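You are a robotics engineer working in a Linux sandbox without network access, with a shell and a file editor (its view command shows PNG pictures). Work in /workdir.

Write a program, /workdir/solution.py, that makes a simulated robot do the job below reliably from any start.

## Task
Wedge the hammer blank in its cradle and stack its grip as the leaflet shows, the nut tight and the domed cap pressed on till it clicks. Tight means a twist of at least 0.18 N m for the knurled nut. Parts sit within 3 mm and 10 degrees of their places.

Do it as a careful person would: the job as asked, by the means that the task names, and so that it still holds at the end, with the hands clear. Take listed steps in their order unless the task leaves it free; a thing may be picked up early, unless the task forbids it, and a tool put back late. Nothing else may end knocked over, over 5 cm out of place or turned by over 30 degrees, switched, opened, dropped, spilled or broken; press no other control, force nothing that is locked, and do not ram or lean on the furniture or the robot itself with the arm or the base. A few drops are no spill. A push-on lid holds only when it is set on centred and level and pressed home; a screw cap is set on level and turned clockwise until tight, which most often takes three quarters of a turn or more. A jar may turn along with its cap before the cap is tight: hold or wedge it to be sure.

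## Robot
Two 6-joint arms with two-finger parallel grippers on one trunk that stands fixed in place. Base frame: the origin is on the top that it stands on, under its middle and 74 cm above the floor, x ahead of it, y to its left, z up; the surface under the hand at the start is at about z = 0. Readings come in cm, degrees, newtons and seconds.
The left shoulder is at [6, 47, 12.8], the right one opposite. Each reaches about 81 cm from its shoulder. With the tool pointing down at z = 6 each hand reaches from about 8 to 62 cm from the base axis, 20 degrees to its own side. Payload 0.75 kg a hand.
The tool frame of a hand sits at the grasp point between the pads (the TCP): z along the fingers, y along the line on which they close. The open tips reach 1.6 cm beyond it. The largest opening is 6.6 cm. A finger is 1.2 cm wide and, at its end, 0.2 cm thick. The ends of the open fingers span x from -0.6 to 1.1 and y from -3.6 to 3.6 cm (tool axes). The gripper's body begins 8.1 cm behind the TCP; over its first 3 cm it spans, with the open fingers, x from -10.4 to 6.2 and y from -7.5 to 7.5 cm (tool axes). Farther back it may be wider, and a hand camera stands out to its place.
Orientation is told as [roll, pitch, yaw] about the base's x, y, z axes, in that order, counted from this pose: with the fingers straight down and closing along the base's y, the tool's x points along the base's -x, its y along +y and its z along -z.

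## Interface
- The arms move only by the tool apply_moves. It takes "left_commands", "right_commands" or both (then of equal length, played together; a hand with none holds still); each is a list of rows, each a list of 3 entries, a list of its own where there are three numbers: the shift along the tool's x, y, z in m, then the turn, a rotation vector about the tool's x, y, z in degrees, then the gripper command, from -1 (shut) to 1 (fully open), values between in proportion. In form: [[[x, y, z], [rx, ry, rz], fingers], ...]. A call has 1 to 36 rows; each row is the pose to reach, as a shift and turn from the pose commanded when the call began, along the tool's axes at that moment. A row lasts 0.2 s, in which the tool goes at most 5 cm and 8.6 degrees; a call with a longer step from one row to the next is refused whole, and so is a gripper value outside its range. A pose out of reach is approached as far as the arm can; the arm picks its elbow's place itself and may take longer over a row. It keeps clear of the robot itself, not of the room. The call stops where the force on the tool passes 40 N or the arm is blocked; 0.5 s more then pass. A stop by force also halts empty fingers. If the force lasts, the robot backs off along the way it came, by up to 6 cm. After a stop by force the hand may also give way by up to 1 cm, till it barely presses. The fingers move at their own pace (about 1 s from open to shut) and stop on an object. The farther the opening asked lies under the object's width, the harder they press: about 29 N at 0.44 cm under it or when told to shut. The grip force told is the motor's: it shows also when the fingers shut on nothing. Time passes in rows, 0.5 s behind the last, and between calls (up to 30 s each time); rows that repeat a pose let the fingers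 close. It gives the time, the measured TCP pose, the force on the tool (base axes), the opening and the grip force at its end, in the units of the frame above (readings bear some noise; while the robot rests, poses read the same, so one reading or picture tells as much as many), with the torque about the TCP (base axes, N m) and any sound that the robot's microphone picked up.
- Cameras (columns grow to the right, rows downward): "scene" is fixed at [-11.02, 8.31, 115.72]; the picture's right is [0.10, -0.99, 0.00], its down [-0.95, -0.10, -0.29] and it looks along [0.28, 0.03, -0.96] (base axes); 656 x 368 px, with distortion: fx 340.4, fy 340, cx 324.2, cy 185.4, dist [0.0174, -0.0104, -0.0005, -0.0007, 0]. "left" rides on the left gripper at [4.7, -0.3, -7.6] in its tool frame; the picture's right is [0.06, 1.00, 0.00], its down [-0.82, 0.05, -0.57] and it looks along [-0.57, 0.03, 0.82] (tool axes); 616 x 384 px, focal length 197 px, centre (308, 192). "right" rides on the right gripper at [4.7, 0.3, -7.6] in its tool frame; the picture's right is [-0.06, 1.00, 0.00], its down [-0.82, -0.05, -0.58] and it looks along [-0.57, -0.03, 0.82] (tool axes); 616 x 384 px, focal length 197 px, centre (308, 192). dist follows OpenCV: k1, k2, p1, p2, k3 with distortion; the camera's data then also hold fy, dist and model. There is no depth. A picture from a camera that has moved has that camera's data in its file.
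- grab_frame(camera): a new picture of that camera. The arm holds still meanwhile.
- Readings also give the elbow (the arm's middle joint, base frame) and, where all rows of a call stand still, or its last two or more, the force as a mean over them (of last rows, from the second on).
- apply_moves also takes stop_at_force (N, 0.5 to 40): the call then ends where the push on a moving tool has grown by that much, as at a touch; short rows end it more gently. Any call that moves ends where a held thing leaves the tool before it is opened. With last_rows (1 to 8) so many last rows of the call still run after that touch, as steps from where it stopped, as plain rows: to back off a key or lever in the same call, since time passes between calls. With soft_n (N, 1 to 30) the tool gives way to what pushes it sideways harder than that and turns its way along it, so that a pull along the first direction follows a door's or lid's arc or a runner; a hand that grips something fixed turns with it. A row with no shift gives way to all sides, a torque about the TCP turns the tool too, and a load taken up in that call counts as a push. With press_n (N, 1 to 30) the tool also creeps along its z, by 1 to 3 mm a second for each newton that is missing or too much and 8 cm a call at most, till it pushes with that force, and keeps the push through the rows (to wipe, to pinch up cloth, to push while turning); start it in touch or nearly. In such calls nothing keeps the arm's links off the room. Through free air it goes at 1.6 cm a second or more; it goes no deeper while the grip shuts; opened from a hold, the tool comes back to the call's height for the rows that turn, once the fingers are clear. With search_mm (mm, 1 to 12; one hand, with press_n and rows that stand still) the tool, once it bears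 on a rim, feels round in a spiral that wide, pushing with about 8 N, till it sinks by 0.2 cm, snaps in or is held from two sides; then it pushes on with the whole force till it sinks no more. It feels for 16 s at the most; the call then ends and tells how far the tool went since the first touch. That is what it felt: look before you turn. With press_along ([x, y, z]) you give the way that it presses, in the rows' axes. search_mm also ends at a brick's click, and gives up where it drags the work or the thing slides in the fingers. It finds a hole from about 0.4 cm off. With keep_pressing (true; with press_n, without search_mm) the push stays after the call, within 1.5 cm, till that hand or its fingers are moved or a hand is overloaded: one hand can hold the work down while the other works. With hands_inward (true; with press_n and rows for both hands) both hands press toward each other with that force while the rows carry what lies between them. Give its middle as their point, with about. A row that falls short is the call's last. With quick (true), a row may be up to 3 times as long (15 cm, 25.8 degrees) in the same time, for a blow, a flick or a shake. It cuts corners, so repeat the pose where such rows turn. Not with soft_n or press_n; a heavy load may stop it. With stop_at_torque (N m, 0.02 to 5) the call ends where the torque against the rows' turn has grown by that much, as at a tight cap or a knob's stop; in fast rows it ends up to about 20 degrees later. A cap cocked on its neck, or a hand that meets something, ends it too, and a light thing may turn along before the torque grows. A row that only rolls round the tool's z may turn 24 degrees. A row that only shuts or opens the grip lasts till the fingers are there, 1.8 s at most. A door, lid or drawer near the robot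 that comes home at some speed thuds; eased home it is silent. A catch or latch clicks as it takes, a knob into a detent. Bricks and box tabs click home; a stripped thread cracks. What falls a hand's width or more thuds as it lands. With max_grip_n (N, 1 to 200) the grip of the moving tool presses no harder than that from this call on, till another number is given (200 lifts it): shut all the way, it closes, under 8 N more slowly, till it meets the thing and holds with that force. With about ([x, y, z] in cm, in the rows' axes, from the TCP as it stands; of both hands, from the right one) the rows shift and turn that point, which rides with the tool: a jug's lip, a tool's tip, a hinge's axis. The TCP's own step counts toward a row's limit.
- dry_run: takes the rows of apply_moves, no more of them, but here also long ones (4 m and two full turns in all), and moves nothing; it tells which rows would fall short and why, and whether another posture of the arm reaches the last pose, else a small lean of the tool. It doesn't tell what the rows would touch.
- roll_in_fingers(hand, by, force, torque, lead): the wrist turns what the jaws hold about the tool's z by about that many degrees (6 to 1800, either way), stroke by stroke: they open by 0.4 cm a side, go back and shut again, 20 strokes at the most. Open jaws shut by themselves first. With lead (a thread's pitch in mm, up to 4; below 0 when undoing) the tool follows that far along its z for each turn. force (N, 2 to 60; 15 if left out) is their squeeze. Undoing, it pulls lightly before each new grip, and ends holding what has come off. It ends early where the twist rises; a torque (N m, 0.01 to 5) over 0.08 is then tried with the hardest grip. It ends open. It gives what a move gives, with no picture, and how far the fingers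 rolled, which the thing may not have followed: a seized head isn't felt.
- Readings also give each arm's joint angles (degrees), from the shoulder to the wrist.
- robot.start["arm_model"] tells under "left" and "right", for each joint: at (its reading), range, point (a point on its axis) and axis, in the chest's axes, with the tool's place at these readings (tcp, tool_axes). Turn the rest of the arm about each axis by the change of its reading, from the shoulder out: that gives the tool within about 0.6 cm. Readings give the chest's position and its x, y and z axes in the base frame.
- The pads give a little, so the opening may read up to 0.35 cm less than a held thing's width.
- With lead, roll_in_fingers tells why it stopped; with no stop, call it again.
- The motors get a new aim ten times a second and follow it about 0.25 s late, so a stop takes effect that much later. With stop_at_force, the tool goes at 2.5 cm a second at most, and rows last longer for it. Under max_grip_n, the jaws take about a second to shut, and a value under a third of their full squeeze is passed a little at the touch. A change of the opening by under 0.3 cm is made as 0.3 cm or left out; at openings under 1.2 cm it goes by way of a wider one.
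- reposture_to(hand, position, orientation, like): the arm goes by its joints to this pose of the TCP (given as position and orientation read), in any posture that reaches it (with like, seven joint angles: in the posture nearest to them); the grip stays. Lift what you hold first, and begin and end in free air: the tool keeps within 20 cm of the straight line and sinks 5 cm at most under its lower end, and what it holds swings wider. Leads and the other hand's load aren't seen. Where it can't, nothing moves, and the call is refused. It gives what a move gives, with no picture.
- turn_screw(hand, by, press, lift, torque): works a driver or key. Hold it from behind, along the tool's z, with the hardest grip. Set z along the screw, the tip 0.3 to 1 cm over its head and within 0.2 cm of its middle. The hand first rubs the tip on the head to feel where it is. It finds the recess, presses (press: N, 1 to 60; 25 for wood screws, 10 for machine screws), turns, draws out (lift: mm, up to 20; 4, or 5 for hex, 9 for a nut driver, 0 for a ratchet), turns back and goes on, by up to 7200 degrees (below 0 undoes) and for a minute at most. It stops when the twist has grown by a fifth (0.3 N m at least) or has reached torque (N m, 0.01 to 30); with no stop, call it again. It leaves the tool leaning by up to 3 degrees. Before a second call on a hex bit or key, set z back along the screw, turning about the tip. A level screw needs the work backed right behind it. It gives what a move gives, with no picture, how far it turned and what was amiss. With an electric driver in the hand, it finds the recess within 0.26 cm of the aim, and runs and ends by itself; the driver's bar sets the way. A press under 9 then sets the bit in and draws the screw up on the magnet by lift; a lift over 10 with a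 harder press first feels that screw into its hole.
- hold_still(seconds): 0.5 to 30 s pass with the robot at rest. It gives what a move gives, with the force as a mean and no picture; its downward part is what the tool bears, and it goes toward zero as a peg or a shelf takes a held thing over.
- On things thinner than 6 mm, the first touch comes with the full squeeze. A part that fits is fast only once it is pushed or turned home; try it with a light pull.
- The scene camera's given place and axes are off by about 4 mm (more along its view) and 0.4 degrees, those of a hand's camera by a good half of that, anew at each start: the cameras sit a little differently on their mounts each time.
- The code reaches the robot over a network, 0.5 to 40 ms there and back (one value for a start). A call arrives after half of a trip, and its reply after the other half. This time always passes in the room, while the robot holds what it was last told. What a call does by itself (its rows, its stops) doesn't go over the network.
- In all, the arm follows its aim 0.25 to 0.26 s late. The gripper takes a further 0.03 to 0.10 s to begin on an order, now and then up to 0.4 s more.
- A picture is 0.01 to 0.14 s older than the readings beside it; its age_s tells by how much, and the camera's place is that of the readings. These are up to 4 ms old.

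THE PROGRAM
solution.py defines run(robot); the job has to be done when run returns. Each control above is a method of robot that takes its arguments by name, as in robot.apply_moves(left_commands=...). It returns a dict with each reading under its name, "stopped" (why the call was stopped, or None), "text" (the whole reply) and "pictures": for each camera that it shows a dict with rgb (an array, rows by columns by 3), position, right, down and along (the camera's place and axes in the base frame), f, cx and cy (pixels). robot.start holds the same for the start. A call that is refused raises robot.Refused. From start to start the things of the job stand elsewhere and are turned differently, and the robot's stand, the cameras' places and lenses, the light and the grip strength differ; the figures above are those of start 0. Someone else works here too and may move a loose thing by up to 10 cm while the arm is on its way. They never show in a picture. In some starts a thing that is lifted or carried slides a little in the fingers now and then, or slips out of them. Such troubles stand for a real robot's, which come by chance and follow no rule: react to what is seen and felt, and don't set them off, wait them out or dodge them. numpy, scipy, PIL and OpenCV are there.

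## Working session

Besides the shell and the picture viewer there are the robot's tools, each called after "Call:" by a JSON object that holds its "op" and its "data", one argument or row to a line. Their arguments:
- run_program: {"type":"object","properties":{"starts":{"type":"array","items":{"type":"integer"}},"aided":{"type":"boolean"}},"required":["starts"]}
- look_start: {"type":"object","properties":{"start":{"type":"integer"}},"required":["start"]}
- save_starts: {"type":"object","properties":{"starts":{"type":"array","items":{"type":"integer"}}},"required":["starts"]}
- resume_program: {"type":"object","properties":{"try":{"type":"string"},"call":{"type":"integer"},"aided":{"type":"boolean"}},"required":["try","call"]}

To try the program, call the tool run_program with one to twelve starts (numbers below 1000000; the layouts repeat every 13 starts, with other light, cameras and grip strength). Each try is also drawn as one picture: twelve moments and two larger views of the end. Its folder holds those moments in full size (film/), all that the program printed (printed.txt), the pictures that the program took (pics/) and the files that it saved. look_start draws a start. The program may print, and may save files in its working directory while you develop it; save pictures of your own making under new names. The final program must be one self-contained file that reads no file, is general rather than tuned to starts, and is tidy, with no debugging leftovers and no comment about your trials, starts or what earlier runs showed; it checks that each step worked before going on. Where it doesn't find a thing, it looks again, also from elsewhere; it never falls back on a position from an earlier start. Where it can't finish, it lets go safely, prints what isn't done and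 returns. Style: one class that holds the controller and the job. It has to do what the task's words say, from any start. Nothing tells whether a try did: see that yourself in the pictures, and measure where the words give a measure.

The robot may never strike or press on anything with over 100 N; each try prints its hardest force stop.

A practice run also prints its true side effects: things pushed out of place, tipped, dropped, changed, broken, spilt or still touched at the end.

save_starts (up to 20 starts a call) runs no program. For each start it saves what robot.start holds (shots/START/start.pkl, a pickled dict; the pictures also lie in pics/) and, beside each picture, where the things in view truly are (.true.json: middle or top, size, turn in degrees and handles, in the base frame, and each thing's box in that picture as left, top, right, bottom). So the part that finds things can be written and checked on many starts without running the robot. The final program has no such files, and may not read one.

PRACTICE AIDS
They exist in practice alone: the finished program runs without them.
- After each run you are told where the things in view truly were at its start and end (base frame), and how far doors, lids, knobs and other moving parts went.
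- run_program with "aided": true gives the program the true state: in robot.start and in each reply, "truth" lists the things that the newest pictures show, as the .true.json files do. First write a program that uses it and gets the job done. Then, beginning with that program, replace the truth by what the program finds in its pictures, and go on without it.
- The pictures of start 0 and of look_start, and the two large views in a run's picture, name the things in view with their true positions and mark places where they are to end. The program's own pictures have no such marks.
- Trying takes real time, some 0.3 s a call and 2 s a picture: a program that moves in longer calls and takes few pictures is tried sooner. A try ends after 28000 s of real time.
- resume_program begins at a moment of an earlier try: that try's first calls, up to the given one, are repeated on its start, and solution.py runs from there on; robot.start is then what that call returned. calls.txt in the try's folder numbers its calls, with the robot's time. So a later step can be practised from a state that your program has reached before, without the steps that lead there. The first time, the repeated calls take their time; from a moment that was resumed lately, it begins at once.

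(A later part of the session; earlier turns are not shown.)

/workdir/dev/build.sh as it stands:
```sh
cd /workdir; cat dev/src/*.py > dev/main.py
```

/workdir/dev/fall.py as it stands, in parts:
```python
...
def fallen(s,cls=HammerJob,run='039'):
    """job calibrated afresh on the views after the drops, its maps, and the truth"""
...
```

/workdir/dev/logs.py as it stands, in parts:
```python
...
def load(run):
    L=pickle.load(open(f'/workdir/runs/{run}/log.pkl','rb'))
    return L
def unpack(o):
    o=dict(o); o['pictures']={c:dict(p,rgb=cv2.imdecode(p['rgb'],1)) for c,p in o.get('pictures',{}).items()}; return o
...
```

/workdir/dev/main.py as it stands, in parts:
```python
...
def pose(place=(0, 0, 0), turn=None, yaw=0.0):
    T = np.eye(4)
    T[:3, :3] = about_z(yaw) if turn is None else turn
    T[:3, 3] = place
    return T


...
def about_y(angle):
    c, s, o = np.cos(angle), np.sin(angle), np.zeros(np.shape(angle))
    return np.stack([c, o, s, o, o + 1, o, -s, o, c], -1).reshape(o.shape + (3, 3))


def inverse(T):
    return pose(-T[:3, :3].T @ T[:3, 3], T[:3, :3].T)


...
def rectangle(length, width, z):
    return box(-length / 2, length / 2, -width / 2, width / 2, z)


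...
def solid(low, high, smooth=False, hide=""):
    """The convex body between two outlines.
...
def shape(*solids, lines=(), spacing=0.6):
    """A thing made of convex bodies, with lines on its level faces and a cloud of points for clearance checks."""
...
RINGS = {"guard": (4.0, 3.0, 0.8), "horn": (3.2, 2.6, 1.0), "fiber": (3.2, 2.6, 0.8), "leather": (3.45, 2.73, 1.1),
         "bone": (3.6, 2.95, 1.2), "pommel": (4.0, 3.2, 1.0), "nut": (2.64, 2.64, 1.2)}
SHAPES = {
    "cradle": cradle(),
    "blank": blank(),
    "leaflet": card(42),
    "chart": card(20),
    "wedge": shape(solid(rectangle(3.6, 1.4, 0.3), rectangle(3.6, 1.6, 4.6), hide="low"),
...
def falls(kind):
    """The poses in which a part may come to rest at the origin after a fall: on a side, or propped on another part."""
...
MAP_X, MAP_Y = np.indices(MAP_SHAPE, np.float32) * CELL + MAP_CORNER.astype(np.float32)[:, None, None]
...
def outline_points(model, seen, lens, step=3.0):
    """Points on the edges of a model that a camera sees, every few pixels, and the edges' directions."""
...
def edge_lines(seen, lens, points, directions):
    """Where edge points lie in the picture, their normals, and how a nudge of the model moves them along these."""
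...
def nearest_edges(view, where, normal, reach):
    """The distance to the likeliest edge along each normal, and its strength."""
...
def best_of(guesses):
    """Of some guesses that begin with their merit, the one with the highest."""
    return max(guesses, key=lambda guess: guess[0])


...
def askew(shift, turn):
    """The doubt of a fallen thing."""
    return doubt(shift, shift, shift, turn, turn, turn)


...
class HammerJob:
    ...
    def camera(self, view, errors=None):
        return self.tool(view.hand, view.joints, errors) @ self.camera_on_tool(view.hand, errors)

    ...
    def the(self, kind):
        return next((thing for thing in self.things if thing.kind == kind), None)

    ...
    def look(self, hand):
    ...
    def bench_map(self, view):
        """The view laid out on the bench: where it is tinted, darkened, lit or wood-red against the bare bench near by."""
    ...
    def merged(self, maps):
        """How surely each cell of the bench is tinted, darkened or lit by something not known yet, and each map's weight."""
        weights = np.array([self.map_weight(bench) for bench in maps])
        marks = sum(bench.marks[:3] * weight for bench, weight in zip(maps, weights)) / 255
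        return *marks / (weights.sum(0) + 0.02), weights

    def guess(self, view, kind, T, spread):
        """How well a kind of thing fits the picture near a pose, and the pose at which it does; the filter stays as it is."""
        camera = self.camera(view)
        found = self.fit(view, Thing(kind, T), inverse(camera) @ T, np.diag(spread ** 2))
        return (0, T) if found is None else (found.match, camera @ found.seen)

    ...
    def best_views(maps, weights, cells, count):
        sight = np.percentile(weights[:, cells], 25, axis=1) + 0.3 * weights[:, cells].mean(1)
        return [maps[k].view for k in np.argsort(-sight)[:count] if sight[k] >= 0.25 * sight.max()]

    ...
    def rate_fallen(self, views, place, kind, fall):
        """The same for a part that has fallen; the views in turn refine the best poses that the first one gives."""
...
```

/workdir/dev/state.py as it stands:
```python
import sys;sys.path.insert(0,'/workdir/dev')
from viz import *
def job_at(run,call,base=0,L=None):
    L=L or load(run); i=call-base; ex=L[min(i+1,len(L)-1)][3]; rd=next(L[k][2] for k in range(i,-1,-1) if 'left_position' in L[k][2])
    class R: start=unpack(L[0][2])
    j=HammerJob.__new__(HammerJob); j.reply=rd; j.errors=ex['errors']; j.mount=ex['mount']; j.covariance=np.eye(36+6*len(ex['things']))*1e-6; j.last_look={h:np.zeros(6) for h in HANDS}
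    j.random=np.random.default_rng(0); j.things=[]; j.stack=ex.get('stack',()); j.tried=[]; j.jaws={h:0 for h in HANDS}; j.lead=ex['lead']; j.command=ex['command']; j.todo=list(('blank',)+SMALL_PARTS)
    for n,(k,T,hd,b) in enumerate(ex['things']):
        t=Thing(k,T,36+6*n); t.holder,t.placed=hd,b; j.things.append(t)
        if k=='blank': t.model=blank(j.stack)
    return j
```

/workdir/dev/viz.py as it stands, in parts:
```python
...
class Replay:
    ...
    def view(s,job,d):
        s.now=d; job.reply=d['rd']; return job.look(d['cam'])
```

View /workdir/tmp/a.png

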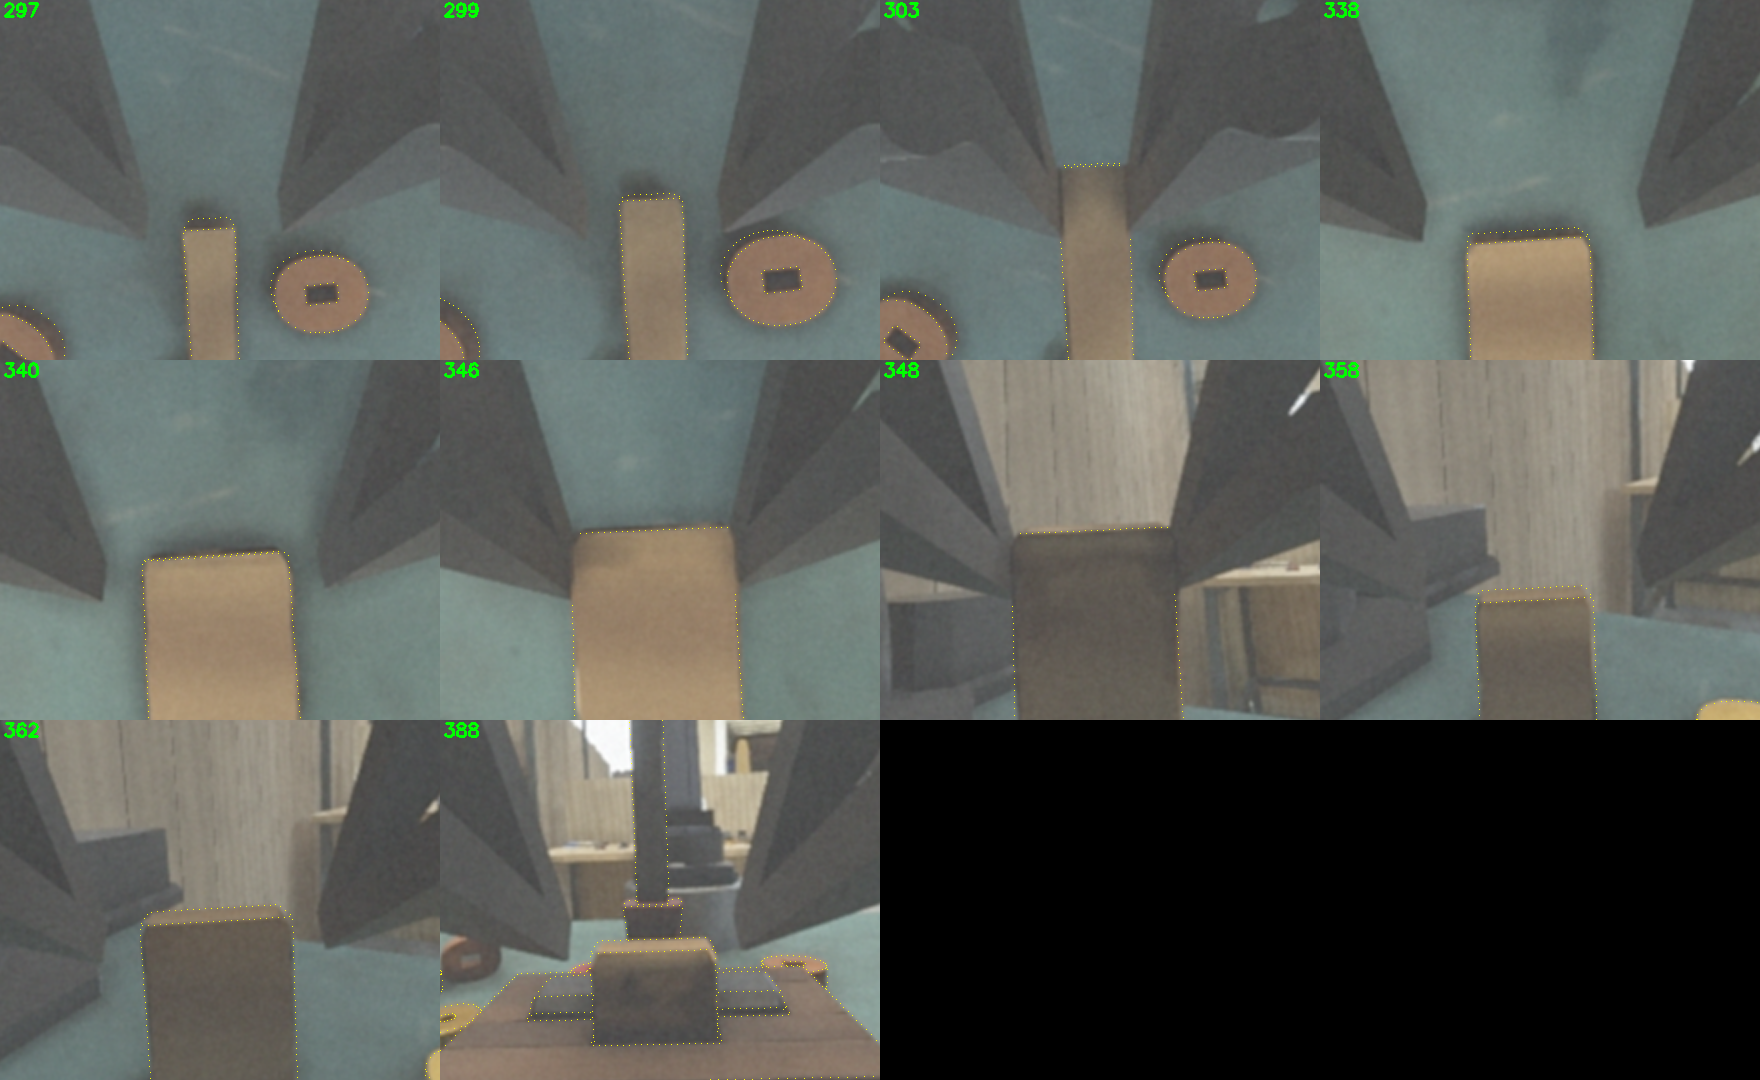

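```bash
cd /workdir; RAW=1 BASE=264 python dev/pics.py 040_start66 3 4 235,395,200,384 297 299 338 340 358 362
```

```text
(no output)
```

View /workdir/tmp/a.png

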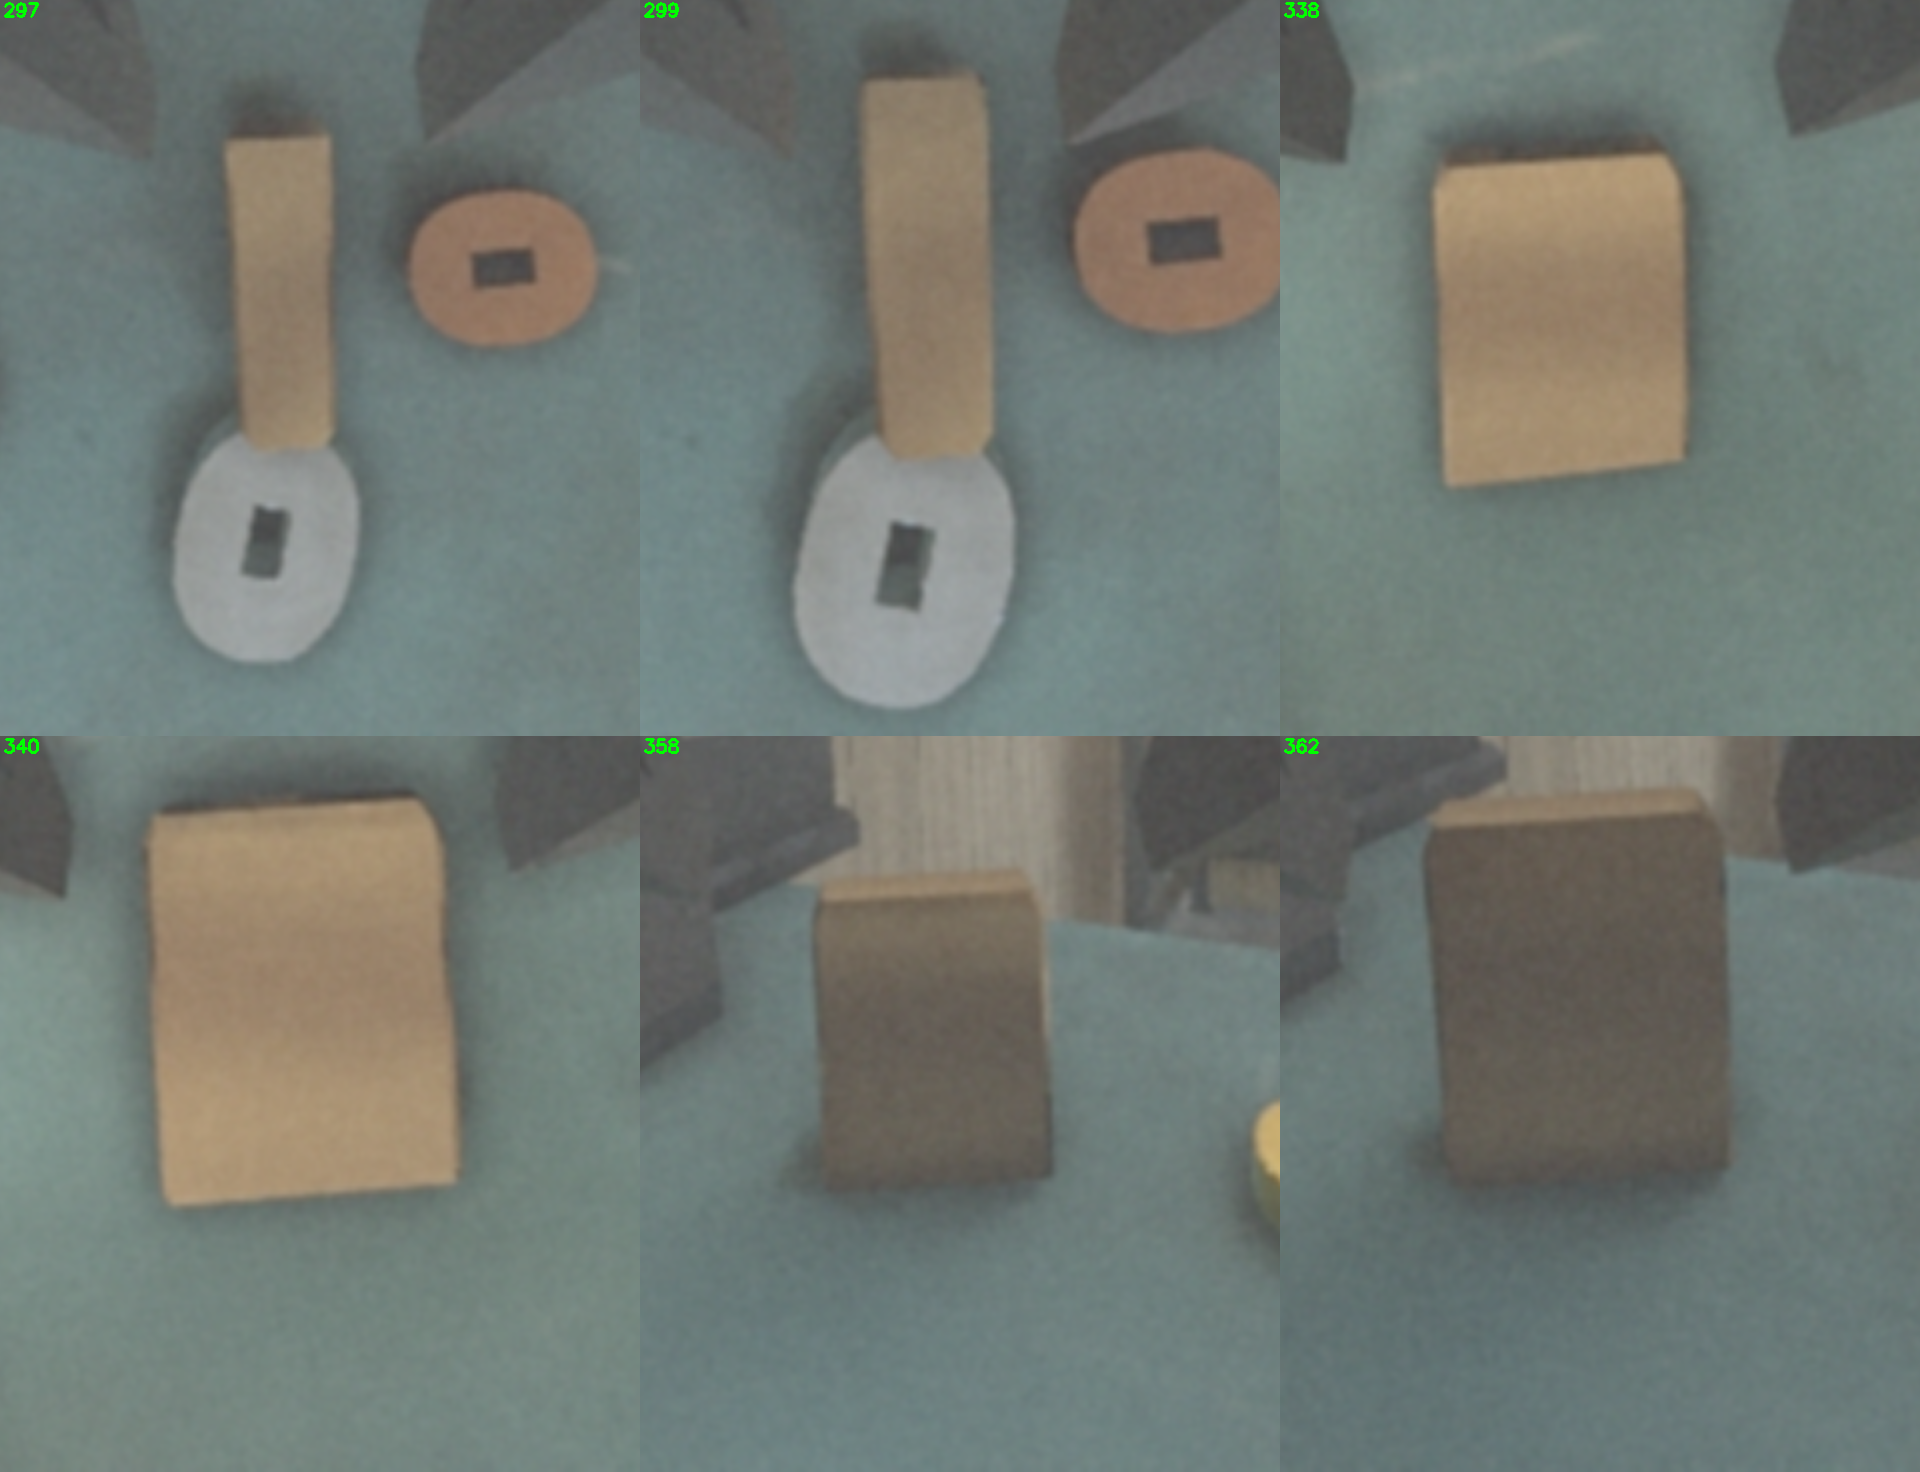

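```bash
cd /workdir; cat > tmp/ed4.py <<'E'
import sys; sys.path.insert(0,'/workdir/dev'); from ed import sub
sub('a_','''solid(rectangle(3.36, 1.14, 0), rectangle(3.6, 1.4, 0.3), hide="high side")),
''','''solid(rectangle(3.3, 1.1, 0), rectangle(3.6, 1.4, 0.3), hide="high side")),
    "wedge ends": shape(solid(rectangle(3.3, 1.1, 0), rectangle(3.5, 1.3, 0.2), True, hide="low high"),
                        solid(rectangle(3.6, 1.6, 4.35), rectangle(3.6, 1.6, 4.55), True, hide="low high")),
''')
sub('a_','''        poses += [same @ pose((0, 0, RINGS[kind][2]), about_y(np.pi)) for same in poses]
    return poses
''','''        poses += [flipped(kind, same) for same in poses]
    return poses
''')
sub('a_','''def same_poses(kind, T):''','''def flipped(kind, T):
    """A part's pose turned end for end."""
    return T @ pose((0, 0, SHAPES[kind].size[2]), about_y(np.pi))


def same_poses(kind, T):''')
sub('b_','''def grain(image):''','''def agreement(gap, strength):
    """The share of edge points that lie on a plain edge."""
    return (np.clip(strength - 0.4, 0, 1) * np.exp(-0.5 * (gap / 0.7) ** 2)).sum() / max(len(gap), 1)


def ends_agreement(view, seen):
    """How well the wedge's chamfered foot and square top suit the picture."""
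    where, normal, _ = edge_lines(seen, view.lens, *outline_points(SHAPES["wedge ends"], seen, view.lens, 0.7))
    return agreement(*nearest_edges(view, where, normal, 3)) if len(where) else 0


def grain(image):''')
sub('c_','''        match = np.clip(strength - 0.4, 0, 1) * np.exp(-0.5 * ((gap - slopes @ step) / 0.7) ** 2)
        return SimpleNamespace(seen=seen, moved=moved, spread=np.linalg.inv(sharpness), match=match.mean(),
''','''        return SimpleNamespace(seen=seen, moved=moved, spread=np.linalg.inv(sharpness), match=agreement(gap - slopes @ step, strength),
''')
E
python tmp/ed4.py; sh dev/build.sh
cat > tmp/t89.py <<'E'
import sys;sys.path.insert(0,'/workdir/dev')
from state import *
from fall import *
def both(j,v,T):
    o=[]
    for P in (T,flipped('wedge',T)):
        m,Q=best_of(j.guess(v,'wedge',P,askew(.1,2)) for _ in range(2)); C=inverse(j.camera(v))
        o+=[m,ends_agreement(v,C@Q)-ends_agreement(v,C@flipped('wedge',Q))]
    return np.array(o)
L=load('040_start66')
for c in (297,299,338,340):
    j=job_at('040_start66',c,264,L); j.robot=type('R',(),dict(grab_frame=staticmethod(lambda camera:unpack(L[c-264][2]))))
    v=j.look('right'); w=j.the('wedge'); j.things.remove(w); print(c,both(j,v,w.pose))
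for s in (65,66,67,69,71,73,75):
    j,V,T=fallen(s); B=[j.bench_map(v) for v in V]; c=np.array([t for t in T if t['kind']=='wedge'][0]['centre']); W=j.merged(B)[3]
    views=j.best_views(B,W,np.hypot(MAP_X-c[0],MAP_Y-c[1])<2.9,8); m,P=best_of(j.rate_fallen(views[:3],c*(1,1,0),'wedge',f) for f in falls('wedge'))
    R=np.array([both(j,v,P) for v in views]); print(s,P[:3,2],'match diff',R[:,0]-R[:,2],'ends',R[:,1],R[:,3])
E
python tmp/t89.py
```

```text
297 [0.73 0.45 0.62 0.23]
299 [ 0.78  0.36  0.6  -0.04]
338 [0.81 0.21 0.88 0.25]
340 [0.8  0.2  0.82 0.39]
65 [-0.08 -1.   -0.03] match diff [ 0.01 -0.02 -0.1   0.03 -0.02 -0.14 -0.07 -0.14] ends [ 0.14 -0.19 -0.13 -0.1   0.03 -0.37 -0.15 -0.37] [-0.14  0.27 -0.02  0.11  0.03  0.24  0.25  0.24]
66 [ 0.34 -0.94  0.  ] match diff [ 0.08 -0.02  0.07  0.    0.11  0.13  0.11  0.12] ends [0.04 0.03 0.34 0.25 0.3  0.23 0.39 0.46] [-0.19 -0.05 -0.28 -0.21 -0.22 -0.04 -0.04  0.  ]
67 [0.78 0.62 0.11] match diff [ 0.02 -0.01  0.02  0.03 -0.02  0.03  0.03  0.08] ends [ 0.13  0.24 -0.03  0.13  0.1   0.04  0.14  0.09] [-0.1  -0.2  -0.01 -0.1  -0.12 -0.1  -0.04 -0.05]
69 [ 0.63 -0.77 -0.08] match diff [-0.    0.02  0.    0.09  0.2   0.16  0.19  0.18] ends [ 0.16 -0.01  0.23  0.55  0.18 -0.02 -0.09  0.15] [-0.14  0.01 -0.18 -0.59 -0.44 -0.06  0.08 -0.22]
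71 [0.65 0.76 0.04] match diff [0.15 0.03 0.14 0.13 0.05 0.23 0.14 0.05] ends [0.74 0.62 0.51 0.58 0.23 0.58 0.35 0.17] [-0.36 -0.47 -0.25 -0.51 -0.25 -0.31 -0.26 -0.16]
73 [ 0.01  1.   -0.06] match diff [ 0.03  0.07  0.04  0.05 -0.    0.02  0.1   0.06] ends [ 0.12 -0.03  0.22 -0.03  0.22  0.36 -0.1  -0.04] [-0.07  0.09 -0.17  0.06 -0.18 -0.21 -0.14  0.02]
75 [-0.97 -0.22  0.02] match diff [ 0.07  0.03  0.02  0.02  0.07 -0.04  0.02  0.03] ends [ 0.51  0.58  0.04  0.17  0.12 -0.12 -0.03  0.06] [-0.23 -0.45 -0.12 -0.11 -0.08  0.03 -0.03 -0.01]
```

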